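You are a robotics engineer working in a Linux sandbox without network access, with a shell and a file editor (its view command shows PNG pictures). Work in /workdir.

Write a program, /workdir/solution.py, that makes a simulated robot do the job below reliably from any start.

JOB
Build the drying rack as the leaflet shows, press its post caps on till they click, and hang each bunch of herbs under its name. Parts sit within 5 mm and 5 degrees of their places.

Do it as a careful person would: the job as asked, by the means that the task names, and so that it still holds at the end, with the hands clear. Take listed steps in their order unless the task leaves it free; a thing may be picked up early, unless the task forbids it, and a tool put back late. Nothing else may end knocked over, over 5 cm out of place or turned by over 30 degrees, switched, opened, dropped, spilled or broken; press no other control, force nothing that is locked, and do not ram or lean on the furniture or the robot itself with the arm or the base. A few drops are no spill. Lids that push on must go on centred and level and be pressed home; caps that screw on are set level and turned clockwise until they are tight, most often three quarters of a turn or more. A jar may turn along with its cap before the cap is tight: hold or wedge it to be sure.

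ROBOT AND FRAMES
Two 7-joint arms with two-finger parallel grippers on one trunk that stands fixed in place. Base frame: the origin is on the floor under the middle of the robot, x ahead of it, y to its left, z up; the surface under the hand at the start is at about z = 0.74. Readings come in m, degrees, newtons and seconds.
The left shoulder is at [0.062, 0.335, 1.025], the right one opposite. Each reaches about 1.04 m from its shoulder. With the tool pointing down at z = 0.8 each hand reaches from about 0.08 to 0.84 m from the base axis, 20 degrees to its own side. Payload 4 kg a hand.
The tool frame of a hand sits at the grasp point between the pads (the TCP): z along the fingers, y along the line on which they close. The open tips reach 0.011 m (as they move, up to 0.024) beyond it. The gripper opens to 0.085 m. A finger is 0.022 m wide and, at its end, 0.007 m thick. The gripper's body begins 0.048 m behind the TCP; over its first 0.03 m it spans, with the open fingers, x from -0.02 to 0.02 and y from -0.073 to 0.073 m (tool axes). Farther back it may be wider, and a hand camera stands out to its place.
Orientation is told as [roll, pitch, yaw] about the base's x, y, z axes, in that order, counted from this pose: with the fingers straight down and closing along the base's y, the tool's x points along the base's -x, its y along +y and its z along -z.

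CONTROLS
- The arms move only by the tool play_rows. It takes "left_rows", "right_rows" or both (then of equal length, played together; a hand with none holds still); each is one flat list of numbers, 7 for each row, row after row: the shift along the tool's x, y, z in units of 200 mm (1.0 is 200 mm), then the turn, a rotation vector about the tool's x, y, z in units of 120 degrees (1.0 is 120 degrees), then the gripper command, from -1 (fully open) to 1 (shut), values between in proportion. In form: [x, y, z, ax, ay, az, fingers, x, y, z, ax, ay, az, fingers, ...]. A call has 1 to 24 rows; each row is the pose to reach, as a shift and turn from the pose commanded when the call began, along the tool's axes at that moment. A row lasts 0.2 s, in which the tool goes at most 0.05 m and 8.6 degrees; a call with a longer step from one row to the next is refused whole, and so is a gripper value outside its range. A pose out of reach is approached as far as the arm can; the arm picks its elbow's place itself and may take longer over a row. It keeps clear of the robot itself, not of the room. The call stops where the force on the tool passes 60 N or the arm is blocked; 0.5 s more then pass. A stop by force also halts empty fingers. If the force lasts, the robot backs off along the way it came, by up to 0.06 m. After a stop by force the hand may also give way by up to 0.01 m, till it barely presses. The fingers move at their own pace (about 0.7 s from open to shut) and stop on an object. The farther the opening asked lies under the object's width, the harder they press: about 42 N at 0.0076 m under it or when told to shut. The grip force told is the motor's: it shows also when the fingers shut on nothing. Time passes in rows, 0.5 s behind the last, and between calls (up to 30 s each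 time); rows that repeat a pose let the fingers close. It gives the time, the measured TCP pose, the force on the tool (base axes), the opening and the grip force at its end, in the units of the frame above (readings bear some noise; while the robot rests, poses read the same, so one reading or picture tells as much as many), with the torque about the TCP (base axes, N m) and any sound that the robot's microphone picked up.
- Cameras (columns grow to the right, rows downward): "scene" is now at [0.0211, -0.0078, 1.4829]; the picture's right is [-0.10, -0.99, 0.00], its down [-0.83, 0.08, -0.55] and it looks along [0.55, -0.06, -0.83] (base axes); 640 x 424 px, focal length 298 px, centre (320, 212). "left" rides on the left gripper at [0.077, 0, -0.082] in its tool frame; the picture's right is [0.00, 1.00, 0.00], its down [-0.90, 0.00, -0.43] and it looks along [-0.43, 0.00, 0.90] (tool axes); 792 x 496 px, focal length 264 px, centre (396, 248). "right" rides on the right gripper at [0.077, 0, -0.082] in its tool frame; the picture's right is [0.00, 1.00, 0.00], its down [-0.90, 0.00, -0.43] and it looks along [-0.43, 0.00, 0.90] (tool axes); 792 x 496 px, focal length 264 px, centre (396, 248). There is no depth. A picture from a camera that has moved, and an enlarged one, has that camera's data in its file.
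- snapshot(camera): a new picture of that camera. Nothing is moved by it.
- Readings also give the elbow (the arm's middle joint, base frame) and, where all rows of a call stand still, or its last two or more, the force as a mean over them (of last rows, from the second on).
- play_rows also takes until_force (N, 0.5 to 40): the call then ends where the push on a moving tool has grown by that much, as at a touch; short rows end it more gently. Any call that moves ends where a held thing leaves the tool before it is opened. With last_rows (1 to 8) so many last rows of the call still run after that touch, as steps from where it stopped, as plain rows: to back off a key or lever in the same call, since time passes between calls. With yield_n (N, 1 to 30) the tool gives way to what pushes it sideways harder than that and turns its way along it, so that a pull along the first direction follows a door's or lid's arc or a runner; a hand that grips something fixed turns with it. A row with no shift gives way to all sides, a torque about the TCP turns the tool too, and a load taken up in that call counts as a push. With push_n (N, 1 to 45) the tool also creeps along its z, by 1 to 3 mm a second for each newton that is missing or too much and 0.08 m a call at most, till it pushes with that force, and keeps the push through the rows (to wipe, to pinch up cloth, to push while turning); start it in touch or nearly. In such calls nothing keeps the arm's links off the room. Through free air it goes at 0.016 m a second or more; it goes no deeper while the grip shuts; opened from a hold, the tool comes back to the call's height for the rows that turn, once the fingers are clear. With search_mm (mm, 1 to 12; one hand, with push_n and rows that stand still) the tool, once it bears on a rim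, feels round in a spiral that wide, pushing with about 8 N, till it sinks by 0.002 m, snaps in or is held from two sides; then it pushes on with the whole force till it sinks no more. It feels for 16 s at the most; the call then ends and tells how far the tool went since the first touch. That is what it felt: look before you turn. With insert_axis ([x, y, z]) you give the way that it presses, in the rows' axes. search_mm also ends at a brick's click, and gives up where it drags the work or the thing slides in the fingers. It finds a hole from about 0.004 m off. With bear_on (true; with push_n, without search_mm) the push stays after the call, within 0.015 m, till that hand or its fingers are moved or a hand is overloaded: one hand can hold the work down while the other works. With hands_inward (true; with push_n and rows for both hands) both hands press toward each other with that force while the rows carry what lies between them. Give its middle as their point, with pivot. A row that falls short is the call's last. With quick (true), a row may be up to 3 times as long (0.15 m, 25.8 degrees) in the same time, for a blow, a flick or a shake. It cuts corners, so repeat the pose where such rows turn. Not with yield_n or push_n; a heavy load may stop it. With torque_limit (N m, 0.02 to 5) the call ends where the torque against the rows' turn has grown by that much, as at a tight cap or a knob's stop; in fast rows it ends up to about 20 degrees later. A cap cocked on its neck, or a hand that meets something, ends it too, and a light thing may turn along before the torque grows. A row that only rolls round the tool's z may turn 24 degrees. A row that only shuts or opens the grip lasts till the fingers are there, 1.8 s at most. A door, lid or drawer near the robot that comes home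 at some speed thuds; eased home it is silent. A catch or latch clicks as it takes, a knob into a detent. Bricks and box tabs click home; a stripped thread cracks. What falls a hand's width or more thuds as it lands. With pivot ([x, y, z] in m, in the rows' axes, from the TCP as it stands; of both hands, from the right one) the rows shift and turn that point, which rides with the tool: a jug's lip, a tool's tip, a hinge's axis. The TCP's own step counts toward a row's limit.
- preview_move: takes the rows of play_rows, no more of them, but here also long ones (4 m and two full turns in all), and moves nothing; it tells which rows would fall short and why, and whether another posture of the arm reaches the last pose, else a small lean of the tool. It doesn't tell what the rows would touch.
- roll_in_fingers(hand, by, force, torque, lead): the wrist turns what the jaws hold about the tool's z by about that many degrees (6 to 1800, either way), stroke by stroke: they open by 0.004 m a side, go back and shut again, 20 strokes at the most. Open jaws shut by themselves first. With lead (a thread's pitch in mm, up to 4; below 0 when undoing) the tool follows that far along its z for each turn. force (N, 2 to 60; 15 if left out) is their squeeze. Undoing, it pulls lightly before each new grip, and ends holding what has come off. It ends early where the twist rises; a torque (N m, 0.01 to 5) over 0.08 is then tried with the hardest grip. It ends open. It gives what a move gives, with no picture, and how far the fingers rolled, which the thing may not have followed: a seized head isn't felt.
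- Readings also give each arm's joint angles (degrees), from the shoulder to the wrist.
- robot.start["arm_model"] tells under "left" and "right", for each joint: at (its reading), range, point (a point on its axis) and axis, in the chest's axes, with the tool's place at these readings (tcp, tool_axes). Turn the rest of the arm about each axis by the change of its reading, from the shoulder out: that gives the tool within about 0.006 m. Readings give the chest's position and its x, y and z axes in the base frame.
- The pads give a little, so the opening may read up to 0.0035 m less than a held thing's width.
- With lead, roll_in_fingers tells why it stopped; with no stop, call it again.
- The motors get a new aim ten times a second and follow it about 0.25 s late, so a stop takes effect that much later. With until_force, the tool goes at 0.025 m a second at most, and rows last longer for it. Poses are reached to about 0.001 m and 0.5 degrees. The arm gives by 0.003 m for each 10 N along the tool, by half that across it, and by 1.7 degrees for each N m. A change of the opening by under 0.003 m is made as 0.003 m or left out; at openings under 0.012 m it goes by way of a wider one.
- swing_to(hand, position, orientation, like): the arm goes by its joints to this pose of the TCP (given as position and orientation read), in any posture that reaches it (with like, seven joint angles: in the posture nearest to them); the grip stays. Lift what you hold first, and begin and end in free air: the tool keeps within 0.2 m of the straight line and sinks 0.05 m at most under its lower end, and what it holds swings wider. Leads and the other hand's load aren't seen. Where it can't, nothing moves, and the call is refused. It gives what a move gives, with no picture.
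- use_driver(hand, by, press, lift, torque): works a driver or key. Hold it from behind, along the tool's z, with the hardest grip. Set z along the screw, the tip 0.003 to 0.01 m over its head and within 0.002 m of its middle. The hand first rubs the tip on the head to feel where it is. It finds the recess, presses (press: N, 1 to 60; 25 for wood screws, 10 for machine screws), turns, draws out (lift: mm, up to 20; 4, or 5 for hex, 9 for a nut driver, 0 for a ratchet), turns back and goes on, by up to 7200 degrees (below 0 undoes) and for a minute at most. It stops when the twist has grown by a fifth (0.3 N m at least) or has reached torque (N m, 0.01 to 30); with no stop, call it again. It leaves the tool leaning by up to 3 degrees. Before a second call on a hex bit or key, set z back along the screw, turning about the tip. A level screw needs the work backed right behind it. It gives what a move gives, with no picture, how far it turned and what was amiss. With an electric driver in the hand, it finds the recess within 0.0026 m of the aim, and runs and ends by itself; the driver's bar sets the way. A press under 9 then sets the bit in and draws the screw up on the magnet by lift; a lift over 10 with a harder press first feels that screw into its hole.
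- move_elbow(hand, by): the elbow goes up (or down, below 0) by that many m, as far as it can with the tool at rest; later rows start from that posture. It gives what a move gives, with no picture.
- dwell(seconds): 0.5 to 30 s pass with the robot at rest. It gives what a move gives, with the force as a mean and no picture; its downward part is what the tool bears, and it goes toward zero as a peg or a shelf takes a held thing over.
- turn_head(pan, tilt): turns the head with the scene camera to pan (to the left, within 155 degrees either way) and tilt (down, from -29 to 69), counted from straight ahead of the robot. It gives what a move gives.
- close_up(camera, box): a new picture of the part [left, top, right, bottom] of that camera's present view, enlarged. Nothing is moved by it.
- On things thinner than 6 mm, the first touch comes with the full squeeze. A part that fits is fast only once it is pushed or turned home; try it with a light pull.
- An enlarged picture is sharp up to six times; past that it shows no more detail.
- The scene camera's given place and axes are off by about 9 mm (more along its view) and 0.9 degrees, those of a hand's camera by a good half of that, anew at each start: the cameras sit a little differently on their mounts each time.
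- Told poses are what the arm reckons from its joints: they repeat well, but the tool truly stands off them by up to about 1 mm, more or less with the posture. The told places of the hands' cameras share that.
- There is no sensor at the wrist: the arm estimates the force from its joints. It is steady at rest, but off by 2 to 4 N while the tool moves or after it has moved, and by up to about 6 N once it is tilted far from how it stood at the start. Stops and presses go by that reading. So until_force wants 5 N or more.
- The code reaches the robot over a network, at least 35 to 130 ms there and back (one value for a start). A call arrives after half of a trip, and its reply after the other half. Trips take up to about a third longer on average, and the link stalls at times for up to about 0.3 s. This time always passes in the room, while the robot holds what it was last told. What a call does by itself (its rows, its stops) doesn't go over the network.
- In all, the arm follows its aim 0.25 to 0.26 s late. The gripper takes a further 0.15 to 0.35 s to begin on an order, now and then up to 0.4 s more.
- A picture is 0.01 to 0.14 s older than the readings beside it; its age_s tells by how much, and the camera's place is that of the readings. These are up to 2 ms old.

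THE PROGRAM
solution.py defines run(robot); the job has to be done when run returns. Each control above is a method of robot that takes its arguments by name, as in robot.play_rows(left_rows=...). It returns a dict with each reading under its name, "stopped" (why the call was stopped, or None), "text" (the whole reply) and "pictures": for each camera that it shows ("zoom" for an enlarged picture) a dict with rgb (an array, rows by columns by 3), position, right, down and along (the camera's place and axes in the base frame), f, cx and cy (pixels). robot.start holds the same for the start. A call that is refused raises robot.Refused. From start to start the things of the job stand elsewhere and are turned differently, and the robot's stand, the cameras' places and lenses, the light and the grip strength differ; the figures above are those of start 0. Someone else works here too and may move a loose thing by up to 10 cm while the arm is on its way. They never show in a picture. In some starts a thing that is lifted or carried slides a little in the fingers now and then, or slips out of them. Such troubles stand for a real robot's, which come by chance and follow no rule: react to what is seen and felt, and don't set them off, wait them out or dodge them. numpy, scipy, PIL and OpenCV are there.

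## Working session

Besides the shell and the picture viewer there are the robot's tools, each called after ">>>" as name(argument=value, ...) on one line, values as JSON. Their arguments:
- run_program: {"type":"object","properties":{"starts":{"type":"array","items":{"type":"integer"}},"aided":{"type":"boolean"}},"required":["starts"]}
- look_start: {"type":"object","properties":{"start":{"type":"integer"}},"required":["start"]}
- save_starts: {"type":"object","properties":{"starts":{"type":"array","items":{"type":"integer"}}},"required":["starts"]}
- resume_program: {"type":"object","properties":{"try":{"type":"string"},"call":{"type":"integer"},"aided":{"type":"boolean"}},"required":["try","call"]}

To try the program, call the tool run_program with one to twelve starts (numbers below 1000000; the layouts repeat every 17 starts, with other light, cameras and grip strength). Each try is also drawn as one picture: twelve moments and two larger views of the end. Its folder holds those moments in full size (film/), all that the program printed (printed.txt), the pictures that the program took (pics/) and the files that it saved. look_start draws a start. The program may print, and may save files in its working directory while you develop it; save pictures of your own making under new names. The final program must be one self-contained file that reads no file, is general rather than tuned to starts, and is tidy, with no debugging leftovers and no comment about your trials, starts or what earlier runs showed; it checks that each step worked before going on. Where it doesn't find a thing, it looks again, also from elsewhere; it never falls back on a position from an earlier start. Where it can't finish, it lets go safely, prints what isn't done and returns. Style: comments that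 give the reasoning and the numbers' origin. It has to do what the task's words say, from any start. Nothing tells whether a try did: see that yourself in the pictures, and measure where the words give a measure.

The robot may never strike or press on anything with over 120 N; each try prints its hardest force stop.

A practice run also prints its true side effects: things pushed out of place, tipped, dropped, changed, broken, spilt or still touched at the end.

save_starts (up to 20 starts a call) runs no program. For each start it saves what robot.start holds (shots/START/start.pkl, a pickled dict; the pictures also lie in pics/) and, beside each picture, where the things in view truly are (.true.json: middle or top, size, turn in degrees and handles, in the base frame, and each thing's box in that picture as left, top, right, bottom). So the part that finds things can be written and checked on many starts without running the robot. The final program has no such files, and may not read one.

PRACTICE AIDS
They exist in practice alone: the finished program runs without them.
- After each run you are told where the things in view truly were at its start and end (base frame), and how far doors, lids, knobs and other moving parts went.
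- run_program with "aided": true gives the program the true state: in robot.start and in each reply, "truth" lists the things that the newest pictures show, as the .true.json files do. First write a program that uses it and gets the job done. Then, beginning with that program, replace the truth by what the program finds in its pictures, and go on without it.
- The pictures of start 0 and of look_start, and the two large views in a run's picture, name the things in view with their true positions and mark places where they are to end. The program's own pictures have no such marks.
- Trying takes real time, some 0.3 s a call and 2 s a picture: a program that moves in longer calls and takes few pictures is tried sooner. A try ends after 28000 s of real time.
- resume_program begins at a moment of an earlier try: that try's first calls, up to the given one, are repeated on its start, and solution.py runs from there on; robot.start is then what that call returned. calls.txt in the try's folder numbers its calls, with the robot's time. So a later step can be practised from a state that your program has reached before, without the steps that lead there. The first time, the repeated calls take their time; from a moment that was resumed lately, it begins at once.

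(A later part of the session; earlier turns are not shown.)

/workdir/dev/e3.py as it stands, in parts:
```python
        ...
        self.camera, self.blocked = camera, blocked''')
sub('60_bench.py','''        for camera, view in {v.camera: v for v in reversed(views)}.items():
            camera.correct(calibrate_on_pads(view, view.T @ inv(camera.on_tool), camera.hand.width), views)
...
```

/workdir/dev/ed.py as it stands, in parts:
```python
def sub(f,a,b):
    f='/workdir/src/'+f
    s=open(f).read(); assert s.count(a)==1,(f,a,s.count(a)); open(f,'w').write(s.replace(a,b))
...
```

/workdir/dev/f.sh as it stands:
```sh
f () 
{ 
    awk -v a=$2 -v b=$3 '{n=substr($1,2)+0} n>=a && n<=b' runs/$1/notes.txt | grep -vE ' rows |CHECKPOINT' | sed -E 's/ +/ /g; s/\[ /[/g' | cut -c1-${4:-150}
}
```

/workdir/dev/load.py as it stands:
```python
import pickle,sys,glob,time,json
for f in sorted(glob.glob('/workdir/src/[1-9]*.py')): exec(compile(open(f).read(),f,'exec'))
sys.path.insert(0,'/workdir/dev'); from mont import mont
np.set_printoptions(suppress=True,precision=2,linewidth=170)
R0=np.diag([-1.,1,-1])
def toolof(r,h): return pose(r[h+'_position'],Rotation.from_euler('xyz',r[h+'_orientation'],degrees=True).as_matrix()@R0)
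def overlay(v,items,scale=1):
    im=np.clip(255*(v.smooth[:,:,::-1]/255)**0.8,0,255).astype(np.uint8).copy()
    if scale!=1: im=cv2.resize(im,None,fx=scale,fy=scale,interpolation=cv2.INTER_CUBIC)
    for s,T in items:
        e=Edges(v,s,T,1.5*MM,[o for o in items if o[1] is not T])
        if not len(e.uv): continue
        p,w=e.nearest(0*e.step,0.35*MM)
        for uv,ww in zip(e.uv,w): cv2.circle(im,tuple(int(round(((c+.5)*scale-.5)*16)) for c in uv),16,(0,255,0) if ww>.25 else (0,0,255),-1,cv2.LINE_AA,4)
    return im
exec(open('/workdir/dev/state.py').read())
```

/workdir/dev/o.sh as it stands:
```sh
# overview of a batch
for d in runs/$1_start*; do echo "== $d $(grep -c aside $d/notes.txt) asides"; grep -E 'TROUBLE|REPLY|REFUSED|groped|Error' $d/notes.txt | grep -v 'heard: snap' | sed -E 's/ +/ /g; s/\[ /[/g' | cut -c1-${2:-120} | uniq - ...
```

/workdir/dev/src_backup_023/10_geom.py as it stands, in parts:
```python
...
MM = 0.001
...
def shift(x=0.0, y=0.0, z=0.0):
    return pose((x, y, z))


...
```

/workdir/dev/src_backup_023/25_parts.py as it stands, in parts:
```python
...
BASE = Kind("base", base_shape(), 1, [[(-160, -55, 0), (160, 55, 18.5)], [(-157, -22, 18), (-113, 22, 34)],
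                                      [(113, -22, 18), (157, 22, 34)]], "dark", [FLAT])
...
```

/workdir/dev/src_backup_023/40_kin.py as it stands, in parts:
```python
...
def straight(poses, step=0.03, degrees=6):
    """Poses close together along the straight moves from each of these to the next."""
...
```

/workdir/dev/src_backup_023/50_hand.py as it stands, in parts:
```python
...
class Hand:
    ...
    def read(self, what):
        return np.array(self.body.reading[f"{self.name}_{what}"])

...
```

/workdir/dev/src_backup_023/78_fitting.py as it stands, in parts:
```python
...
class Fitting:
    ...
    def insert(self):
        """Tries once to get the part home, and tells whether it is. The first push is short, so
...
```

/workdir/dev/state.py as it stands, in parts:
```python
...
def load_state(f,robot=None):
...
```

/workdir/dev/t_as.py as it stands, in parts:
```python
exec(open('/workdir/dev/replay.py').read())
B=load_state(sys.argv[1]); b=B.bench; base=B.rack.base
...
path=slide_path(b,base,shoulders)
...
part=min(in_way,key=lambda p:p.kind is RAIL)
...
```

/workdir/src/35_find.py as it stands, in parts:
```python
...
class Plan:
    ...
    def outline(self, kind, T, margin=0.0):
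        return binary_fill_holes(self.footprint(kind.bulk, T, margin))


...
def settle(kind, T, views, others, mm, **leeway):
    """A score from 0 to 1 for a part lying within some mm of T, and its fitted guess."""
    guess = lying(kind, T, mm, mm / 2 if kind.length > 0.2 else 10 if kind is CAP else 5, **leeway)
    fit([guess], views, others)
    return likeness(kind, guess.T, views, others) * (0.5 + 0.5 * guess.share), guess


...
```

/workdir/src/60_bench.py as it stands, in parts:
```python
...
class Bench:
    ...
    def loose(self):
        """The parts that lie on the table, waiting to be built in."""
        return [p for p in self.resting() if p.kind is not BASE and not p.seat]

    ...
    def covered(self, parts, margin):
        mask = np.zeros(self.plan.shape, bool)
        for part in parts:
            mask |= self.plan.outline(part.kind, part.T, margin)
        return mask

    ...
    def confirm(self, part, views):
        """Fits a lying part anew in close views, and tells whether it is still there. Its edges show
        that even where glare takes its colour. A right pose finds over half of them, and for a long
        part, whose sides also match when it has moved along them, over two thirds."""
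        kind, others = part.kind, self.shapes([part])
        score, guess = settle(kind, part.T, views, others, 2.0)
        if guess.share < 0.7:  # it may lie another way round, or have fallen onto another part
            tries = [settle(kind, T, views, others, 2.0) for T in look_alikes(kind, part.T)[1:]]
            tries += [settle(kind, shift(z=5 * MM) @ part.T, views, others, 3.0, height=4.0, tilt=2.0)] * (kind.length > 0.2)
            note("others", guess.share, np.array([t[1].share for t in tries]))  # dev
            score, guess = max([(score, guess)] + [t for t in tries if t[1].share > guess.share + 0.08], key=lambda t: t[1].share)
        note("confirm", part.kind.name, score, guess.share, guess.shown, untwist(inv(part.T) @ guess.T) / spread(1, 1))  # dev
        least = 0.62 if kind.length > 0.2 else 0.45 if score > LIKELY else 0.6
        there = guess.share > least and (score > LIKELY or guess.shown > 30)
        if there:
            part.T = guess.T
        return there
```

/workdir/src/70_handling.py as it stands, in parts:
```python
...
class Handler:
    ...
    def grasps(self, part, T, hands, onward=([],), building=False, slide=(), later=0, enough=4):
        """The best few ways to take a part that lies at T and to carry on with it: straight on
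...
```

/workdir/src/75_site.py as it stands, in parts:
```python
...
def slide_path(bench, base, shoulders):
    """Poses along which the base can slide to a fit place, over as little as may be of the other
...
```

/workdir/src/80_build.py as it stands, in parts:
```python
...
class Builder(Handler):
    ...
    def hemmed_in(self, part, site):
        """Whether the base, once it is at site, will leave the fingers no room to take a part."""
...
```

>>> run_program(starts=[39,48,52,54,55,58,60,61,62,63,66,67])

```text
start 39: the program ran to its end; ended at 118 s after 49 calls; force stops 0; side effects: rack beam is still touched; picture: runs/025_start39/film.png
truly, at the start (base frame, m): rack base middle [0.794, 0.055, 0.757], turned -81.0 degrees; rack post middle [0.497, 0.096, 0.75], turned 90.0 degrees; drying screen middle [0.683, 0.297, 0.748], turned 1.0 degrees; wooden key middle [0.644, -0.309, 0.746], turned -155.0 degrees; wooden key middle [0.587, -0.453, 0.746], turned -8.0 degrees; rack post middle [0.548, 0.023, 0.75], turned 95.0 degrees; drying screen middle [0.663, 0.413, 0.748], turned 0.0 degrees; wooden key middle [0.837, -0.387, 0.746], turned -78.0 degrees; wooden key middle [0.741, -0.394, 0.746], turned -86.0 degrees; lavender bunch middle [0.772, -0.228, 0.752], turned -84.0 degrees; marigold bunch middle [0.555, -0.171, 0.752], turned -87.0 degrees; mint bunch middle [0.76, -0.282, 0.752], turned -90.0 degrees; rose bunch middle [0.542, -0.322, 0.752], turned -119.0 degrees; chamomile bunch middle [0.724, -0.166, 0.752], turned -94.0 degrees; cornflower bunch middle [0.595, -0.229, 0.752], turned -84.0 degrees; peg rail middle [0.641, 0.032, 0.749], turned -90.0 degrees
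truly, at the end (base frame, m): rack base middle [0.63, 0.029, 0.757], turned -86.0 degrees; rack post middle [0.474, 0.18, 0.75], turned 87.0 degrees; drying screen middle [0.683, 0.297, 0.748], turned 1.0 degrees; wooden key middle [0.644, -0.309, 0.746], turned -155.0 degrees; wooden key middle [0.587, -0.453, 0.746], turned -8.0 degrees; rack post middle [0.548, 0.023, 0.75], turned 95.0 degrees; drying screen middle [0.663, 0.413, 0.748], turned 0.0 degrees; wooden key middle [0.837, -0.387, 0.746], turned -78.0 degrees; wooden key middle [0.741, -0.394, 0.746], turned -86.0 degrees; lavender bunch middle [0.772, -0.228, 0.752], turned -84.0 degrees; marigold bunch middle [0.555, -0.171, 0.752], turned -87.0 degrees; mint bunch middle [0.76, -0.282, 0.752], turned -90.0 degrees; rose bunch middle [0.542, -0.322, 0.752], turned -119.0 degrees; chamomile bunch middle [0.724, -0.166, 0.752], turned -94.0 degrees; cornflower bunch middle [0.595, -0.229, 0.752], turned -84.0 degrees; peg rail middle [0.336, 0.509, 1.062], turned 45.0 degrees
~~~~~~~~~~~~~~~~~~~~~~~~~~~~~~~~~~~~~~~~~~~~~~~~~~~~~~~~~~~~~^~~~~~~~~~~~~~~~~~~~~
TypeError: can't multiply sequence by non-int of type 'numpy.bool'

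real 134 cpu 22 calls 49 {'t': 117.8, 'pics': 13, 'base': 0}

start 48: the program ran to its end; ended at 682 s after 379 calls; force stops 0; side effects: none; picture: runs/025_start48/film.png
truly, at the start (base frame, m): rack base middle [0.712, 0.048, 0.757], turned -101.0 degrees; rack post middle [0.455, 0.029, 0.75], turned 90.0 degrees; drying screen middle [0.63, 0.298, 0.748], turned 1.0 degrees; wooden key middle [0.601, -0.343, 0.746], turned -82.0 degrees; wooden key middle [0.765, -0.377, 0.746], turned -155.0 degrees; rack post middle [0.499, 0.034, 0.75], turned 89.0 degrees; drying screen middle [0.69, 0.429, 0.748], turned -2.0 degrees; wooden key middle [0.749, -0.479, 0.746], turned -118.0 degrees; wooden key middle [0.502, -0.405, 0.746], turned -57.0 degrees; lavender bunch middle [0.665, -0.218, 0.752], turned -88.0 degrees; marigold bunch middle [0.504, -0.149, 0.752], turned -91.0 degrees; mint bunch middle [0.666, -0.282, 0.752], turned -100.0 degrees; rose bunch middle [0.52, -0.285, 0.752], turned -89.0 degrees; chamomile bunch middle [0.695, -0.159, 0.752], turned -96.0 degrees; cornflower bunch middle [0.482, -0.213, 0.752], turned -101.0 degrees; peg rail middle [0.573, 0.051, 0.749], turned -88.0 degrees
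truly, at the end (base frame, m): rack base middle [0.616, 0.049, 0.757], turned -96.0 degrees; rack post middle [0.601, -0.086, 0.879], turned 84.0 degrees; drying screen middle [0.617, 0.05, 0.81], turned -96.0 degrees; wooden key middle [0.627, 0.184, 0.838], turned -96.0 degrees; wooden key middle [0.627, 0.183, 0.796], turned -97.0 degrees; rack post middle [0.631, 0.183, 0.879], turned 84.0 degrees; drying screen middle [0.617, 0.049, 0.852], turned -96.0 degrees; wooden key middle [0.597, -0.085, 0.796], turned -97.0 degrees; wooden key middle [0.597, -0.085, 0.838], turned -96.0 degrees; lavender bunch middle [0.665, -0.218, 0.752], turned -88.0 degrees; marigold bunch middle [0.504, -0.149, 0.752], turned -91.0 degrees; mint bunch middle [0.666, -0.282, 0.752], turned -100.0 degrees; rose bunch middle [0.52, -0.285, 0.752], turned -89.0 degrees; chamomile bunch middle [0.695, -0.159, 0.752], turned -96.0 degrees; cornflower bunch middle [0.482, -0.213, 0.752], turned -101.0 degrees; peg rail middle [0.598, 0.051, 0.994], turned -96.0 degrees
~~~~~~~~~~~~~~~~~~~~~~~~~~~~~~~~~~~~~~~~~~~~~~~~~~~~~~~~~~~~~^~~~~~~~~~~~~~~~~~~~~
TypeError: can't multiply sequence by non-int of type 'numpy.bool'

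real 703 cpu 102 calls 379 {'t': 682.1, 'pics': 144, 'base': 0}

start 52: the program ran to its end; ended at 1131 s after 658 calls; force stops 0; side effects: none; picture: runs/025_start52/film.png
truly, at the start (base frame, m): rack base middle [0.574, -0.055, 0.757], turned -98.0 degrees; rack post middle [0.28, -0.065, 0.75], turned 92.0 degrees; drying screen middle [0.418, 0.188, 0.748], turned 0.0 degrees; wooden key middle [0.343, -0.523, 0.746], turned -57.0 degrees; wooden key middle [0.601, -0.583, 0.746], turned -46.0 degrees; rack post middle [0.339, -0.03, 0.75], turned 83.0 degrees; drying screen middle [0.453, 0.351, 0.748], turned -3.0 degrees; wooden key middle [0.527, -0.503, 0.746], turned 166.0 degrees; wooden key middle [0.647, -0.469, 0.746], turned -157.0 degrees; lavender bunch middle [0.532, -0.322, 0.752], turned -84.0 degrees; marigold bunch middle [0.354, -0.268, 0.752], turned -88.0 degrees; mint bunch middle [0.552, -0.396, 0.752], turned -87.0 degrees; rose bunch middle [0.374, -0.429, 0.752], turned -57.0 degrees; chamomile bunch middle [0.495, -0.258, 0.752], turned -93.0 degrees; cornflower bunch middle [0.34, -0.337, 0.752], turned -92.0 degrees; peg rail middle [0.424, -0.048, 0.749], turned -94.0 degrees
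truly, at the end (base frame, m): rack base middle [0.575, -0.055, 0.757], turned -98.0 degrees; rack post middle [0.555, -0.188, 0.879], turned 82.0 degrees; drying screen middle [0.575, -0.055, 0.81], turned -99.0 degrees; wooden key middle [0.55, -0.187, 0.838], turned -99.0 degrees; wooden key middle [0.59, 0.08, 0.838], turned -99.0 degrees; rack post middle [0.594, 0.079, 0.879], turned -99.0 degrees; drying screen middle [0.575, -0.054, 0.852], turned 81.0 degrees; wooden key middle [0.59, 0.08, 0.796], turned -99.0 degrees; wooden key middle [0.55, -0.187, 0.796], turned -99.0 degrees; lavender bunch middle [0.561, 0.046, 0.94], turned -98.0 degrees; marigold bunch middle [0.554, 0.007, 0.94], turned -98.0 degrees; mint bunch middle [0.549, -0.031, 0.94], turned -98.0 degrees; rose bunch middle [0.544, -0.07, 0.94], turned -99.0 degrees; chamomile bunch middle [0.537, -0.109, 0.94], turned -98.0 degrees; cornflower bunch middle [0.532, -0.147, 0.94], turned -97.0 degrees; peg rail middle [0.556, -0.052, 0.994], turned -98.0 degrees
The rack is built and the herbs are hung.
real 1115 cpu 166 calls 658 {'t': 1131.0, 'pics': 241, 'base': 0}

start 54: the program ran to its end; ended at 139 s after 63 calls; force stops 0; side effects: rack beam is still touched; picture: runs/025_start54/film.png
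truly, at the start (base frame, m): rack base middle [0.664, -0.047, 0.757], turned -93.0 degrees; rack post middle [0.371, -0.065, 0.75], turned 90.0 degrees; drying screen middle [0.537, 0.189, 0.748], turned -3.0 degrees; wooden key middle [0.585, -0.451, 0.746], turned 104.0 degrees; wooden key middle [0.486, -0.57, 0.746], turned 142.0 degrees; rack post middle [0.421, -0.037, 0.75], turned 89.0 degrees; drying screen middle [0.629, 0.324, 0.748], turned 1.0 degrees; wooden key middle [0.636, -0.586, 0.746], turned -19.0 degrees; wooden key middle [0.387, -0.496, 0.746], turned 96.0 degrees; lavender bunch middle [0.628, -0.331, 0.752], turned -88.0 degrees; marigold bunch middle [0.444, -0.268, 0.752], turned -85.0 degrees; mint bunch middle [0.641, -0.397, 0.752], turned -88.0 degrees; rose bunch middle [0.492, -0.395, 0.752], turned -85.0 degrees; chamomile bunch middle [0.689, -0.244, 0.752], turned -91.0 degrees; cornflower bunch middle [0.473, -0.336, 0.752], turned -89.0 degrees; peg rail middle [0.517, -0.076, 0.749], turned -91.0 degrees
truly, at the end (base frame, m): rack base middle [0.621, -0.047, 0.757], turned -94.0 degrees; rack post middle [0.371, -0.065, 0.75], turned 90.0 degrees; drying screen middle [0.537, 0.189, 0.748], turned -3.0 degrees; wooden key middle [0.585, -0.451, 0.746], turned 104.0 degrees; wooden key middle [0.486, -0.57, 0.746], turned 142.0 degrees; rack post middle [0.439, -0.089, 0.75], turned 91.0 degrees; drying screen middle [0.629, 0.324, 0.748], turned 1.0 degrees; wooden key middle [0.636, -0.586, 0.746], turned -19.0 degrees; wooden key middle [0.387, -0.496, 0.746], turned 96.0 degrees; lavender bunch middle [0.628, -0.331, 0.752], turned -88.0 degrees; marigold bunch middle [0.444, -0.268, 0.752], turned -85.0 degrees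; mint bunch middle [0.641, -0.397, 0.752], turned -88.0 degrees; rose bunch middle [0.492, -0.395, 0.752], turned -85.0 degrees; chamomile bunch middle [0.689, -0.244, 0.752], turned -91.0 degrees; cornflower bunch middle [0.473, -0.336, 0.752], turned -89.0 degrees; peg rail middle [0.334, 0.506, 1.056], turned 45.0 degrees
~~~~~~~~~~~~~~~~~~~~~~~~~~~~~~~~~~~~~~~~~~~~~~~~~~~~~~~~~~~~~^~~~~~~~~~~~~~~~~~~~~
TypeError: can't multiply sequence by non-int of type 'numpy.bool'

real 150 cpu 24 calls 63 {'t': 138.9, 'pics': 16, 'base': 0, 'troubles': 1}

start 55: the program ran to its end; ended at 552 s after 293 calls; force stops 0; side effects: rack tray1 is still touched; picture: runs/025_start55/film.png
truly, at the start (base frame, m): rack base middle [0.625, -0.115, 0.757], turned -88.0 degrees; rack post middle [0.349, -0.135, 0.75], turned 87.0 degrees; drying screen middle [0.621, 0.145, 0.748], turned 3.0 degrees; wooden key middle [0.427, -0.54, 0.746], turned 179.0 degrees; wooden key middle [0.522, -0.498, 0.746], turned -87.0 degrees; rack post middle [0.4, -0.12, 0.75], turned 89.0 degrees; drying screen middle [0.514, 0.28, 0.748], turned -6.0 degrees; wooden key middle [0.49, -0.632, 0.746], turned -123.0 degrees; wooden key middle [0.599, -0.613, 0.746], turned -173.0 degrees; lavender bunch middle [0.6, -0.371, 0.752], turned -97.0 degrees; marigold bunch middle [0.438, -0.303, 0.752], turned -90.0 degrees; mint bunch middle [0.583, -0.439, 0.752], turned -86.0 degrees; rose bunch middle [0.416, -0.441, 0.752], turned -83.0 degrees; chamomile bunch middle [0.587, -0.314, 0.752], turned -88.0 degrees; cornflower bunch middle [0.41, -0.376, 0.752], turned -95.0 degrees; peg rail middle [0.476, -0.083, 0.749], turned -88.0 degrees
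truly, at the end (base frame, m): rack base middle [0.592, -0.089, 0.757], turned -89.0 degrees; rack post middle [0.595, -0.224, 0.879], turned 91.0 degrees; drying screen middle [0.622, 0.144, 0.748], turned 3.0 degrees; wooden key middle [0.584, 0.046, 0.796], turned -89.0 degrees; wooden key middle [0.59, -0.225, 0.838], turned -89.0 degrees; rack post middle [0.588, 0.046, 0.879], turned 91.0 degrees; drying screen middle [0.593, -0.089, 0.81], turned -89.0 degrees; wooden key middle [0.583, 0.046, 0.838], turned -88.0 degrees; wooden key middle [0.59, -0.225, 0.796], turned -89.0 degrees; lavender bunch middle [0.6, -0.371, 0.752], turned -97.0 degrees; marigold bunch middle [0.438, -0.303, 0.752], turned -90.0 degrees; mint bunch middle [0.583, -0.439, 0.752], turned -86.0 degrees; rose bunch middle [0.416, -0.441, 0.752], turned -83.0 degrees; chamomile bunch middle [0.587, -0.314, 0.752], turned -88.0 degrees; cornflower bunch middle [0.41, -0.376, 0.752], turned -95.0 degrees; peg rail middle [0.476, -0.091, 0.749], turned 92.0 degrees
~~~~~~~~~~~~~~~~~~~~~~~~~~~~~~~~~~~~~~~~~~~~~~~~~~~~~~~~~~~~~^~~~~~~~~~~~~~~~~~~~~
TypeError: can't multiply sequence by non-int of type 'numpy.bool'

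real 548 cpu 76 calls 293 {'t': 552.2, 'pics': 109, 'base': 0}

start 58: the program ran to its end; ended at 509 s after 263 calls; force stops 0; side effects: none; picture: runs/025_start58/film.png
truly, at the start (base frame, m): rack base middle [0.712, -0.009, 0.757], turned -93.0 degrees; rack post middle [0.448, -0.012, 0.75], turned 92.0 degrees; drying screen middle [0.676, 0.234, 0.748], turned -177.0 degrees; wooden key middle [0.531, -0.484, 0.746], turned -10.0 degrees; wooden key middle [0.724, -0.531, 0.746], turned 138.0 degrees; rack post middle [0.493, -0.018, 0.75], turned 90.0 degrees; drying screen middle [0.62, 0.381, 0.748], turned 5.0 degrees; wooden key middle [0.464, -0.464, 0.746], turned 127.0 degrees; wooden key middle [0.639, -0.445, 0.746], turned -131.0 degrees; lavender bunch middle [0.682, -0.267, 0.752], turned -91.0 degrees; marigold bunch middle [0.525, -0.212, 0.752], turned -91.0 degrees; mint bunch middle [0.666, -0.355, 0.752], turned -98.0 degrees; rose bunch middle [0.506, -0.35, 0.752], turned -92.0 degrees; chamomile bunch middle [0.684, -0.215, 0.752], turned -87.0 degrees; cornflower bunch middle [0.541, -0.295, 0.752], turned -92.0 degrees; peg rail middle [0.576, -0.014, 0.749], turned -91.0 degrees
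truly, at the end (base frame, m): rack base middle [0.652, -0.01, 0.757], turned -93.0 degrees; rack post middle [0.66, 0.125, 0.879], turned 87.0 degrees; drying screen middle [0.676, 0.234, 0.748], turned -177.0 degrees; wooden key middle [0.656, 0.126, 0.838], turned -94.0 degrees; wooden key middle [0.679, -0.496, 0.746], turned 130.0 degrees; rack post middle [0.644, -0.145, 0.879], turned 86.0 degrees; drying screen middle [0.652, -0.009, 0.81], turned -94.0 degrees; wooden key middle [0.655, 0.126, 0.796], turned -94.0 degrees; wooden key middle [0.64, -0.144, 0.796], turned -95.0 degrees; lavender bunch middle [0.682, -0.267, 0.752], turned -91.0 degrees; marigold bunch middle [0.525, -0.212, 0.752], turned -91.0 degrees; mint bunch middle [0.666, -0.355, 0.752], turned -98.0 degrees; rose bunch middle [0.506, -0.35, 0.752], turned -92.0 degrees; chamomile bunch middle [0.684, -0.215, 0.752], turned -87.0 degrees; cornflower bunch middle [0.541, -0.295, 0.752], turned -92.0 degrees; peg rail middle [0.649, 0.505, 0.749], turned -1.0 degrees
~~~~~~~~~~~~~~~~~~~~~~~~~~~~~~~~~~~~~~~~~~~~~~~~~~~~~~~~~~~~~^~~~~~~~~~~~~~~~~~~~~
TypeError: can't multiply sequence by non-int of type 'numpy.bool'

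real 515 cpu 70 calls 263 {'t': 509.3, 'pics': 96, 'base': 0}

start 60: the program ran to its end; ended at 725 s after 386 calls; force stops 0; side effects: none; picture: runs/025_start60/film.png
truly, at the start (base frame, m): rack base middle [0.711, 0.079, 0.757], turned -3.0 degrees; rack post middle [0.341, 0.03, 0.75], turned 87.0 degrees; drying screen middle [0.47, 0.237, 0.748], turned -4.0 degrees; wooden key middle [0.517, -0.452, 0.746], turned 164.0 degrees; wooden key middle [0.365, -0.48, 0.746], turned 140.0 degrees; rack post middle [0.391, 0.006, 0.75], turned 88.0 degrees; drying screen middle [0.483, 0.356, 0.748], turned 0.0 degrees; wooden key middle [0.363, -0.411, 0.746], turned -98.0 degrees; wooden key middle [0.618, -0.415, 0.746], turned -70.0 degrees; lavender bunch middle [0.568, -0.263, 0.752], turned -90.0 degrees; marigold bunch middle [0.445, -0.193, 0.752], turned -89.0 degrees; mint bunch middle [0.571, -0.337, 0.752], turned -91.0 degrees; rose bunch middle [0.384, -0.341, 0.752], turned -98.0 degrees; chamomile bunch middle [0.601, -0.183, 0.752], turned -109.0 degrees; cornflower bunch middle [0.404, -0.261, 0.752], turned -100.0 degrees; peg rail middle [0.483, 0.013, 0.749], turned -91.0 degrees
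truly, at the end (base frame, m): rack base middle [0.646, 0.009, 0.757], turned -81.0 degrees; rack post middle [0.666, -0.125, 0.879], turned 99.0 degrees; drying screen middle [0.647, 0.009, 0.81], turned -82.0 degrees; wooden key middle [0.621, 0.141, 0.796], turned -81.0 degrees; wooden key middle [0.661, -0.126, 0.796], turned -81.0 degrees; rack post middle [0.626, 0.142, 0.879], turned 99.0 degrees; drying screen middle [0.646, 0.008, 0.852], turned -82.0 degrees; wooden key middle [0.661, -0.126, 0.838], turned -82.0 degrees; wooden key middle [0.621, 0.142, 0.838], turned -82.0 degrees; lavender bunch middle [0.568, -0.263, 0.752], turned -90.0 degrees; marigold bunch middle [0.445, -0.193, 0.752], turned -89.0 degrees; mint bunch middle [0.571, -0.337, 0.752], turned -91.0 degrees; rose bunch middle [0.384, -0.341, 0.752], turned -98.0 degrees; chamomile bunch middle [0.601, -0.183, 0.752], turned -109.0 degrees; cornflower bunch middle [0.404, -0.261, 0.752], turned -100.0 degrees; peg rail middle [0.628, 0.007, 0.994], turned -82.0 degrees
~~~~~~~~~~~~~~~~~~~~~~~~~~~~~~~~~~~~~~~~~~~~~~~~~~~~~~~~~~~~~^~~~~~~~~~~~~~~~~~~~~
TypeError: can't multiply sequence by non-int of type 'numpy.bool'

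real 712 cpu 103 calls 386 {'t': 724.6, 'pics': 144, 'base': 0}

start 61: the program ran to its end; ended at 707 s after 388 calls; force stops 0; side effects: none; picture: runs/025_start61/film.png
truly, at the start (base frame, m): rack base middle [0.705, -0.02, 0.757], turned 166.0 degrees; rack post middle [0.339, -0.08, 0.75], turned 94.0 degrees; drying screen middle [0.478, 0.17, 0.748], turned 5.0 degrees; wooden key middle [0.39, -0.575, 0.746], turned 140.0 degrees; wooden key middle [0.362, -0.451, 0.746], turned -45.0 degrees; rack post middle [0.391, -0.038, 0.75], turned 93.0 degrees; drying screen middle [0.525, 0.305, 0.748], turned -2.0 degrees; wooden key middle [0.599, -0.481, 0.746], turned -96.0 degrees; wooden key middle [0.492, -0.499, 0.746], turned 34.0 degrees; lavender bunch middle [0.603, -0.326, 0.752], turned -80.0 degrees; marigold bunch middle [0.415, -0.262, 0.752], turned -102.0 degrees; mint bunch middle [0.67, -0.413, 0.752], turned -76.0 degrees; rose bunch middle [0.488, -0.389, 0.752], turned -92.0 degrees; chamomile bunch middle [0.599, -0.248, 0.752], turned -88.0 degrees; cornflower bunch middle [0.416, -0.332, 0.752], turned -83.0 degrees; peg rail middle [0.582, -0.159, 0.749], turned 0.0 degrees
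truly, at the end (base frame, m): rack base middle [0.636, -0.03, 0.757], turned -99.0 degrees; rack post middle [0.614, -0.163, 0.879], turned 81.0 degrees; drying screen middle [0.636, -0.031, 0.81], turned -100.0 degrees; wooden key middle [0.654, 0.104, 0.796], turned -100.0 degrees; wooden key middle [0.609, -0.162, 0.838], turned -99.0 degrees; rack post middle [0.658, 0.103, 0.879], turned 80.0 degrees; drying screen middle [0.636, -0.03, 0.852], turned -99.0 degrees; wooden key middle [0.609, -0.162, 0.796], turned -99.0 degrees; wooden key middle [0.654, 0.104, 0.838], turned -100.0 degrees; lavender bunch middle [0.603, -0.326, 0.752], turned -80.0 degrees; marigold bunch middle [0.415, -0.262, 0.752], turned -102.0 degrees; mint bunch middle [0.67, -0.413, 0.752], turned -76.0 degrees; rose bunch middle [0.488, -0.389, 0.752], turned -92.0 degrees; chamomile bunch middle [0.599, -0.248, 0.752], turned -88.0 degrees; cornflower bunch middle [0.416, -0.332, 0.752], turned -83.0 degrees; peg rail middle [0.617, -0.026, 0.994], turned -100.0 degrees
~~~~~~~~~~~~~~~~~~~~~~~~~~~~~~~~~~~~~~~~~~~~~~~~~~~~~~~~~~~~~^~~~~~~~~~~~~~~~~~~~~
TypeError: can't multiply sequence by non-int of type 'numpy.bool'

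real 721 cpu 102 calls 388 {'t': 706.7, 'pics': 146, 'base': 0}

start 62: the program ran to its end; ended at 783 s after 443 calls; force stops 0; side effects: rack knob2 is still touched; picture: runs/025_start62/film.png
truly, at the start (base frame, m): rack base middle [0.734, -0.001, 0.757], turned -14.0 degrees; rack post middle [0.361, -0.019, 0.75], turned 92.0 degrees; drying screen middle [0.484, 0.183, 0.748], turned 2.0 degrees; wooden key middle [0.355, -0.547, 0.746], turned 40.0 degrees; wooden key middle [0.561, -0.563, 0.746], turned -30.0 degrees; rack post middle [0.403, -0.05, 0.75], turned 90.0 degrees; drying screen middle [0.504, 0.307, 0.748], turned -1.0 degrees; wooden key middle [0.634, -0.52, 0.746], turned -176.0 degrees; wooden key middle [0.456, -0.519, 0.746], turned 134.0 degrees; lavender bunch middle [0.637, -0.328, 0.752], turned -90.0 degrees; marigold bunch middle [0.425, -0.25, 0.752], turned -91.0 degrees; mint bunch middle [0.644, -0.419, 0.752], turned -85.0 degrees; rose bunch middle [0.439, -0.371, 0.752], turned -89.0 degrees; chamomile bunch middle [0.657, -0.199, 0.752], turned -122.0 degrees; cornflower bunch middle [0.422, -0.314, 0.752], turned -88.0 degrees; peg rail middle [0.492, -0.041, 0.749], turned 80.0 degrees
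truly, at the end (base frame, m): rack base middle [0.631, 0.036, 0.757], turned -83.0 degrees; rack post middle [0.615, 0.17, 0.879], turned 97.0 degrees; drying screen middle [0.63, 0.036, 0.81], turned -83.0 degrees; wooden key middle [0.61, 0.169, 0.838], turned -82.0 degrees; wooden key middle [0.642, -0.099, 0.838], turned -83.0 degrees; rack post middle [0.647, -0.098, 0.879], turned 97.0 degrees; drying screen middle [0.631, 0.036, 0.852], turned -83.0 degrees; wooden key middle [0.61, 0.169, 0.796], turned -83.0 degrees; wooden key middle [0.642, -0.099, 0.796], turned -83.0 degrees; lavender bunch middle [0.637, -0.328, 0.752], turned -90.0 degrees; marigold bunch middle [0.425, -0.25, 0.752], turned -91.0 degrees; mint bunch middle [0.644, -0.419, 0.752], turned -85.0 degrees; rose bunch middle [0.439, -0.371, 0.752], turned -89.0 degrees; chamomile bunch middle [0.657, -0.199, 0.752], turned -122.0 degrees; cornflower bunch middle [0.422, -0.314, 0.752], turned -88.0 degrees; peg rail middle [0.612, 0.033, 0.994], turned -83.0 degrees
~~~~~~~~~~~~~~~~~~~~~~~~~~~~~~~~~~~~~~~~~~~~~~~~~~~~~~~~~~~~~^~~~~~~~~~~~~~~~~~~~~
TypeError: can't multiply sequence by non-int of type 'numpy.bool'

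real 777 cpu 107 calls 443 {'t': 783.1, 'pics': 154, 'base': 0}

start 63: the program ran to its end; ended at 85 s after 32 calls; force stops 0; side effects: none; picture: runs/025_start63/film.png
truly, at the start (base frame, m): rack base middle [0.774, 0.092, 0.757], turned -88.0 degrees; rack post middle [0.498, 0.105, 0.75], turned 82.0 degrees; drying screen middle [0.666, 0.349, 0.748], turned 0.0 degrees; wooden key middle [0.631, -0.373, 0.746], turned -143.0 degrees; wooden key middle [0.705, -0.352, 0.746], turned -5.0 degrees; rack post middle [0.553, 0.1, 0.75], turned 90.0 degrees; drying screen middle [0.655, 0.459, 0.748], turned 0.0 degrees; wooden key middle [0.567, -0.407, 0.746], turned 175.0 degrees; wooden key middle [0.597, -0.295, 0.746], turned 109.0 degrees; lavender bunch middle [0.743, -0.178, 0.752], turned -83.0 degrees; marigold bunch middle [0.575, -0.111, 0.752], turned -97.0 degrees; mint bunch middle [0.79, -0.244, 0.752], turned -95.0 degrees; rose bunch middle [0.586, -0.23, 0.752], turned -91.0 degrees; chamomile bunch middle [0.724, -0.119, 0.752], turned -92.0 degrees; cornflower bunch middle [0.579, -0.171, 0.752], turned -87.0 degrees; peg rail middle [0.636, 0.105, 0.749], turned -80.0 degrees
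truly, at the end (base frame, m): rack base middle [0.774, 0.092, 0.757], turned -88.0 degrees; rack post middle [0.498, 0.105, 0.75], turned 82.0 degrees; drying screen middle [0.666, 0.349, 0.748], turned 0.0 degrees; wooden key middle [0.631, -0.373, 0.746], turned -143.0 degrees; wooden key middle [0.705, -0.352, 0.746], turned -5.0 degrees; rack post middle [0.47, 0.251, 0.75], turned 90.0 degrees; drying screen middle [0.655, 0.459, 0.748], turned 0.0 degrees; wooden key middle [0.567, -0.407, 0.746], turned 175.0 degrees; wooden key middle [0.597, -0.295, 0.746], turned 109.0 degrees; lavender bunch middle [0.743, -0.178, 0.752], turned -83.0 degrees; marigold bunch middle [0.575, -0.111, 0.752], turned -97.0 degrees; mint bunch middle [0.79, -0.244, 0.752], turned -95.0 degrees; rose bunch middle [0.586, -0.23, 0.752], turned -91.0 degrees; chamomile bunch middle [0.724, -0.119, 0.752], turned -92.0 degrees; cornflower bunch middle [0.579, -0.171, 0.752], turned -87.0 degrees; peg rail middle [0.636, 0.105, 0.749], turned -80.0 degrees
real 731 cpu 539 calls 32 {'t': 84.3, 'pics': 9, 'base': 0, 'troubles': 13}

start 66: the program ran to its end; ended at 83 s after 38 calls; force stops 0; side effects: none; picture: runs/025_start66/film.png
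truly, at the start (base frame, m): rack base middle [0.72, 0.071, 0.757], turned -169.0 degrees; rack post middle [0.345, 0.042, 0.75], turned 82.0 degrees; drying screen middle [0.489, 0.29, 0.748], turned 4.0 degrees; wooden key middle [0.392, -0.401, 0.746], turned -177.0 degrees; wooden key middle [0.701, -0.196, 0.746], turned -139.0 degrees; rack post middle [0.403, 0.05, 0.75], turned 90.0 degrees; drying screen middle [0.505, 0.409, 0.748], turned 0.0 degrees; wooden key middle [0.448, -0.397, 0.746], turned -166.0 degrees; wooden key middle [0.465, -0.481, 0.746], turned -85.0 degrees; lavender bunch middle [0.584, -0.215, 0.752], turned -84.0 degrees; marigold bunch middle [0.401, -0.164, 0.752], turned -80.0 degrees; mint bunch middle [0.615, -0.325, 0.752], turned -115.0 degrees; rose bunch middle [0.432, -0.284, 0.752], turned -89.0 degrees; chamomile bunch middle [0.634, -0.103, 0.752], turned -82.0 degrees; cornflower bunch middle [0.422, -0.228, 0.752], turned -93.0 degrees; peg rail middle [0.481, 0.064, 0.749], turned -87.0 degrees
truly, at the end (base frame, m): rack base middle [0.72, 0.071, 0.757], turned -169.0 degrees; rack post middle [0.345, 0.042, 0.75], turned 82.0 degrees; drying screen middle [0.689, 0.492, 0.748], turned 154.0 degrees; wooden key middle [0.392, -0.401, 0.746], turned -177.0 degrees; wooden key middle [0.701, -0.196, 0.746], turned -139.0 degrees; rack post middle [0.403, 0.05, 0.75], turned 90.0 degrees; drying screen middle [0.505, 0.409, 0.748], turned 0.0 degrees; wooden key middle [0.448, -0.397, 0.746], turned -166.0 degrees; wooden key middle [0.465, -0.481, 0.746], turned -85.0 degrees; lavender bunch middle [0.584, -0.215, 0.752], turned -84.0 degrees; marigold bunch middle [0.401, -0.164, 0.752], turned -80.0 degrees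; mint bunch middle [0.615, -0.325, 0.752], turned -115.0 degrees; rose bunch middle [0.432, -0.284, 0.752], turned -89.0 degrees; chamomile bunch middle [0.634, -0.103, 0.752], turned -82.0 degrees; cornflower bunch middle [0.422, -0.228, 0.752], turned -93.0 degrees; peg rail middle [0.486, 0.126, 0.749], turned -87.0 degrees
~~~~~~~~~~~~~~~~~~~~~~~~~~~~~~~~~~~~~~~~~~~~~~~~~~~~~~~~~~~~~^~~~~~~~~~~~~~~~~~~~~
TypeError: can't multiply sequence by non-int of type 'numpy.bool'

real 104 cpu 20 calls 38 {'t': 83.1, 'pics': 11, 'base': 0}

start 67: the program ran to its end; ended at 69 s after 27 calls; force stops 0; side effects: rack beam is still touched; picture: runs/025_start67/film.png
truly, at the start (base frame, m): rack base middle [0.849, -0.039, 0.757], turned -166.0 degrees; rack post middle [0.431, -0.09, 0.75], turned 91.0 degrees; drying screen middle [0.584, 0.196, 0.748], turned 1.0 degrees; wooden key middle [0.463, -0.478, 0.746], turned 129.0 degrees; wooden key middle [0.582, -0.586, 0.746], turned 14.0 degrees; rack post middle [0.482, -0.094, 0.75], turned 92.0 degrees; drying screen middle [0.605, 0.309, 0.748], turned 0.0 degrees; wooden key middle [0.596, -0.45, 0.746], turned -140.0 degrees; wooden key middle [0.708, -0.529, 0.746], turned 141.0 degrees; lavender bunch middle [0.708, -0.323, 0.752], turned -84.0 degrees; marigold bunch middle [0.522, -0.273, 0.752], turned -88.0 degrees; mint bunch middle [0.722, -0.432, 0.752], turned -92.0 degrees; rose bunch middle [0.562, -0.374, 0.752], turned -93.0 degrees; chamomile bunch middle [0.667, -0.261, 0.752], turned -91.0 degrees; cornflower bunch middle [0.521, -0.322, 0.752], turned -90.0 degrees; peg rail middle [0.606, -0.032, 0.749], turned -85.0 degrees
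truly, at the end (base frame, m): rack base middle [0.869, -0.119, 0.757], turned -169.0 degrees; rack post middle [0.431, -0.09, 0.75], turned 91.0 degrees; drying screen middle [0.584, 0.196, 0.748], turned 1.0 degrees; wooden key middle [0.463, -0.478, 0.746], turned 129.0 degrees; rack post middle [0.482, -0.094, 0.75], turned 92.0 degrees; drying screen middle [0.605, 0.309, 0.748], turned 0.0 degrees; wooden key middle [0.596, -0.45, 0.746], turned -140.0 degrees; wooden key middle [0.708, -0.529, 0.746], turned 141.0 degrees; lavender bunch middle [0.708, -0.323, 0.752], turned -84.0 degrees; marigold bunch middle [0.522, -0.273, 0.752], turned -88.0 degrees; mint bunch middle [0.722, -0.432, 0.752], turned -92.0 degrees; rose bunch middle [0.562, -0.374, 0.752], turned -93.0 degrees; chamomile bunch middle [0.667, -0.261, 0.752], turned -91.0 degrees; cornflower bunch middle [0.521, -0.322, 0.752], turned -90.0 degrees; peg rail middle [0.334, 0.508, 1.062], turned 45.0 degrees; post cap middle [0.796, 0.377, 0.751], turned 25.0 degrees
~~~~~~~~~~~~~~~~~~~~~~~~~~~~~~~~~~~~~~~~~~~~~~~~~~~~~~~~~~~~~^~~~~~~~~~~~~~~~~~~~~
TypeError: can't multiply sequence by non-int of type 'numpy.bool'

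real 88 cpu 19 calls 27 {'t': 69.2, 'pics': 9, 'base': 0}
```

```bash
cd /workdir/dev && cat > /tmp/e1.py <<'EOF'
import sys; sys.path.insert(0,'/workdir/dev')
from ed import sub, cut
sub('60_bench.py','''            tries += [settle(kind, shift(z=5 * MM) @ part.T, views, others, 3.0, height=4.0, tilt=2.0)] * (kind.length > 0.2)
''','''            if kind.length > 0.2:
                tries.append(settle(kind, shift(z=5 * MM) @ part.T, views, others, 3.0, height=4.0, tilt=2.0))
''')
EOF
python3 /tmp/e1.py; cd ..; bash dev/o.sh 025 150 | grep -v Error; . dev/f.sh; f 025_start63 14 40 170 | uniq | head -24; python3 dev/t_as.py runs/025_start63/state_32.pkl | head -12
```

```text
== runs/025_start39 0 asides
== runs/025_start48 1 asides
== runs/025_start52 0 asides
== runs/025_start54 0 asides
1 [29 75s] REPLY stopped in row 6 (left hand): the held thing left the tool; the commanded pose is now the measured one
1 [29 75s] TROUBLE the rail slipped out of the left hand
== runs/025_start55 1 asides
== runs/025_start58 6 asides
== runs/025_start60 1 asides
== runs/025_start61 1 asides
== runs/025_start62 1 asides
== runs/025_start63 14 asides
13 [32 84s] TROUBLE there is no place to lay the post aside
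== runs/025_start66 1 asides
== runs/025_start67 0 asides
[14 31s] pads 0.99 108 [4.45 -2.51 -4.01]
[14 31s] pads 1.0 108 [4.36 2.9 4.08]
[14 31s] rough right [-3.61 6.14 -1.91 0.23 0.28 -0.34]
[14 31s] rough left [2.37 2.43 5.49 0.07 0.15 0.2 ]
[14 31s] camera right [-3.61 5.74 -1.7 0.18 0.32 -0.28] [0.77 0.8 0.75]
[14 31s] camera left [2.53 2.24 5.19 0.04 0.13 0.13] [0.77 0.8 0.75]
[14 31s] screen [0.76 0.61 0.21]
[14 31s] base [0.83 0.5 0.12]
[14 31s] rail [0.82 0.82 0.21]
[14 31s] post [0.8 0.76 0.42 0.23]
[14 31s] bunch [0.83 0.82 0.81 0.81 0.75 0.73 0.03 0.03]
[14 31s] key [0.96 0.91 0.91 0.84 0.19 0.13]
[14 31s] cap [0.97 0.96 0.4 0.3 ]
[14 31s] camera right [-3.7 5.52 -1.69 0.15 0.32 -0.29] [0.81 0.75 0.77 0.85 0.81 0.75]
[14 31s] camera left [2.53 2.19 5.18 0.03 0.13 0.13] [0.81 0.75 0.77 0.85 0.81 0.75]
[18 59s] lettering 1.18
[18 59s] path 19 [0.62 0.05] -92.91 ['rail', 'post', 'bunch', 'bunch']
[18 59s] aside post 1 3.08 [0.47 0.25 0.75]
[21 65s] confirm post 0.98 0.99 75 [-0.35 -0.23 -0.73 -0.07 -0.01 0. ]
[24 71s] took post 19.9 28.6 [-0.3 0.2 0.3]
[25 71s] confirm post 0.89 0.96 47 [-0.22 -0.14 -0. -0.09 -0.01 0. ]
[32 84s] confirm post 0.96 0.97 75 [-0.35 -0.03 1.83 -0.17 -0.03 0. ]
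[32 84s] path 21 [0.59 0.08] -97.91 ['rail', 'post']
[32 84s] TROUBLE there is no place to lay the post aside
5200
take only [('right', np.float64(0.7)), ('right', np.float64(0.8)), ('right', np.float64(1.0)), ('right', np.float64(1.0))]
[ 0.51 -0.34  0.75] 171 [('right', np.float64(1.3))] [('right', np.float64(2.8))]
[ 0.51 -0.34  0.75] -9 [('right', np.float64(1.0))] [('right', np.float64(2.4))]
[ 0.51 -0.31  0.75] 21 [('right', np.float64(0.9))] [('right', np.float64(2.4))]
[ 0.49 -0.18  0.75] 171 [('right', np.float64(1.2))] [('right', np.float64(5.5))]
[ 0.51 -0.31  0.75] -159 [('right', np.float64(1.5))] [('right', np.float64(2.9))]
[ 0.51 -0.41  0.75] 171 [('right', np.float64(1.4))] [('right', np.float64(2.8))]
[ 0.51 -0.41  0.75] -159 [('right', np.float64(1.6))] [('right', np.float64(3.0))]
[ 0.51 -0.41  0.75] -9 [('right', np.float64(1.0))] [('right', np.float64(2.4))]
[ 0.51 -0.41  0.75] 21 [('right', np.float64(0.9))] [('right', np.float64(2.4))]
[ 0.52 -0.38  0.75] 141 [('right', np.float64(1.2))] [('right', np.float64(4.1))]
```

View /workdir/pics/m.png

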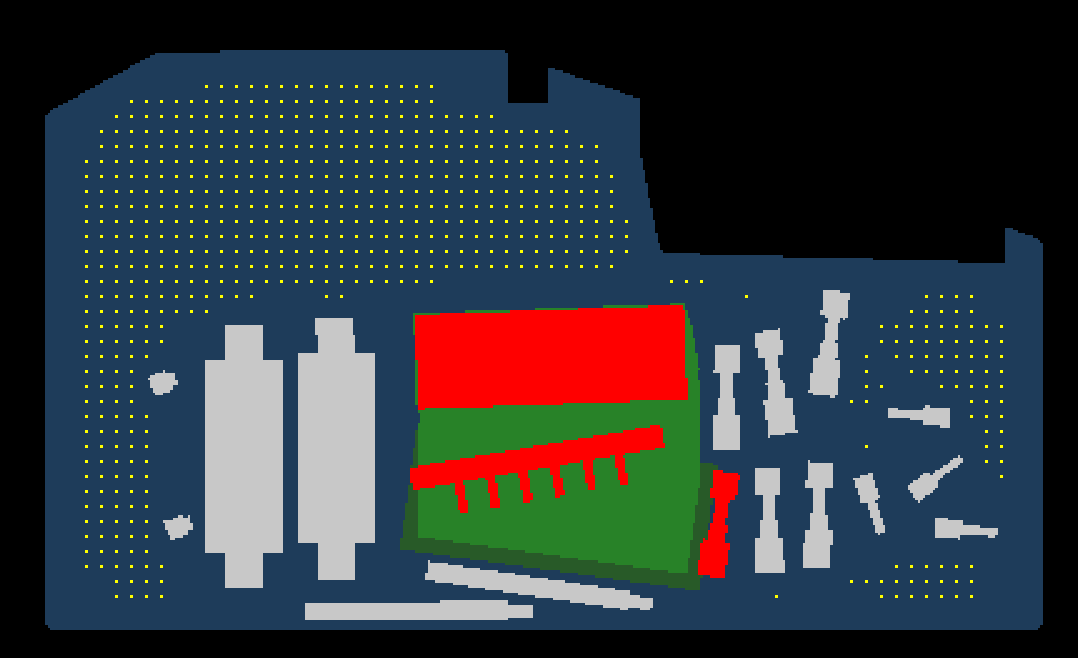

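```bash
cd /workdir && cat > dev/t_as2.py <<'EOF'
exec(open('/workdir/dev/replay.py').read())
B=load_state(sys.argv[1]); b=B.bench; base=B.rack.base
shoulders=[h.chain.shoulder for h in B.hands]
path=slide_path(b,base,shoulders)
swept=np.any([b.plan.outline(BASE,T,2*MM) for T in straight(path,0.01,3)],axis=0)
for p in b.loose():
    print(p.kind.name,p.middle,(b.covered([p],0)&swept).any(),B.hemmed_in(p,path[-1]),[(g.hand.name,round(float(g.cost),1)) for g in B.grasps(p,p.T,B.hands)][:2])
EOF
python3 dev/t_as2.py runs/025_start63/state_32.pkl; . dev/f.sh; f 025_start58 14 400 170 | grep -E "aside|fill|path"
```

```text
screen [0.67 0.35 0.75] False False [('left', 0.8), ('left', 0.9)]
screen [0.65 0.46 0.75] False False [('left', 0.8), ('left', 0.9)]
rail [0.64 0.1  0.75] True True [('left', 1.0), ('left', 1.3)]
post [0.5  0.1  0.75] False True []
post [0.47 0.25 0.75] False False [('left', 0.2), ('left', 0.4)]
bunch [ 0.57 -0.11  0.75] False False [('right', 0.7), ('right', 0.8)]
bunch [ 0.58 -0.17  0.75] False False [('right', 0.6), ('right', 0.7)]
bunch [ 0.74 -0.18  0.75] False False [('right', 1.6), ('right', 2.1)]
bunch [ 0.59 -0.23  0.75] False False [('right', 0.6), ('right', 1.1)]
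bunch [ 0.72 -0.12  0.75] False False [('right', 1.6), ('right', 2.0)]
bunch [ 0.79 -0.24  0.75] False False [('right', 1.9), ('right', 2.4)]
key [ 0.63 -0.37  0.75] False False [('right', 0.6), ('right', 0.9)]
key [ 0.7  -0.35  0.75] False False [('right', 1.1), ('right', 1.2)]
key [ 0.6  -0.29  0.75] False False [('right', 0.6), ('right', 0.7)]
key [ 0.57 -0.41  0.75] False False [('right', 0.6), ('right', 0.7)]
cap [0.74 0.56 0.75] False False [('left', 3.6), ('left', 4.1)]
cap [0.57 0.54 0.75] False False [('left', 0.6), ('left', 0.9)]
[18 52s] path 8 [0.65 -0.01] -93.42 ['rail']
[28 76s] path 8 [0.65 -0.01] -93.42 []
[43 109s] fill the left post right 2.93 [0.45 -0.01 0.75]
[51 126s] aside rail 10 5.14 [0.65 0.5 0.75]
[86 184s] fill the right post right 2.35 [0.49 -0.02 0.75]
[119 247s] fill the lower left key right 1.81 [0.46 -0.46 0.75]
[149 303s] fill the lower right key right 0.76 [0.64 -0.44 0.75]
[179 353s] fill the lower screen left 2.69 [0.62 0.38 0.75]
[217 423s] fill the upper left key right 2.46 [0.53 -0.48 0.75]
[253 488s] aside key 1 3.32 [0.5 -0.52 0.75]
```

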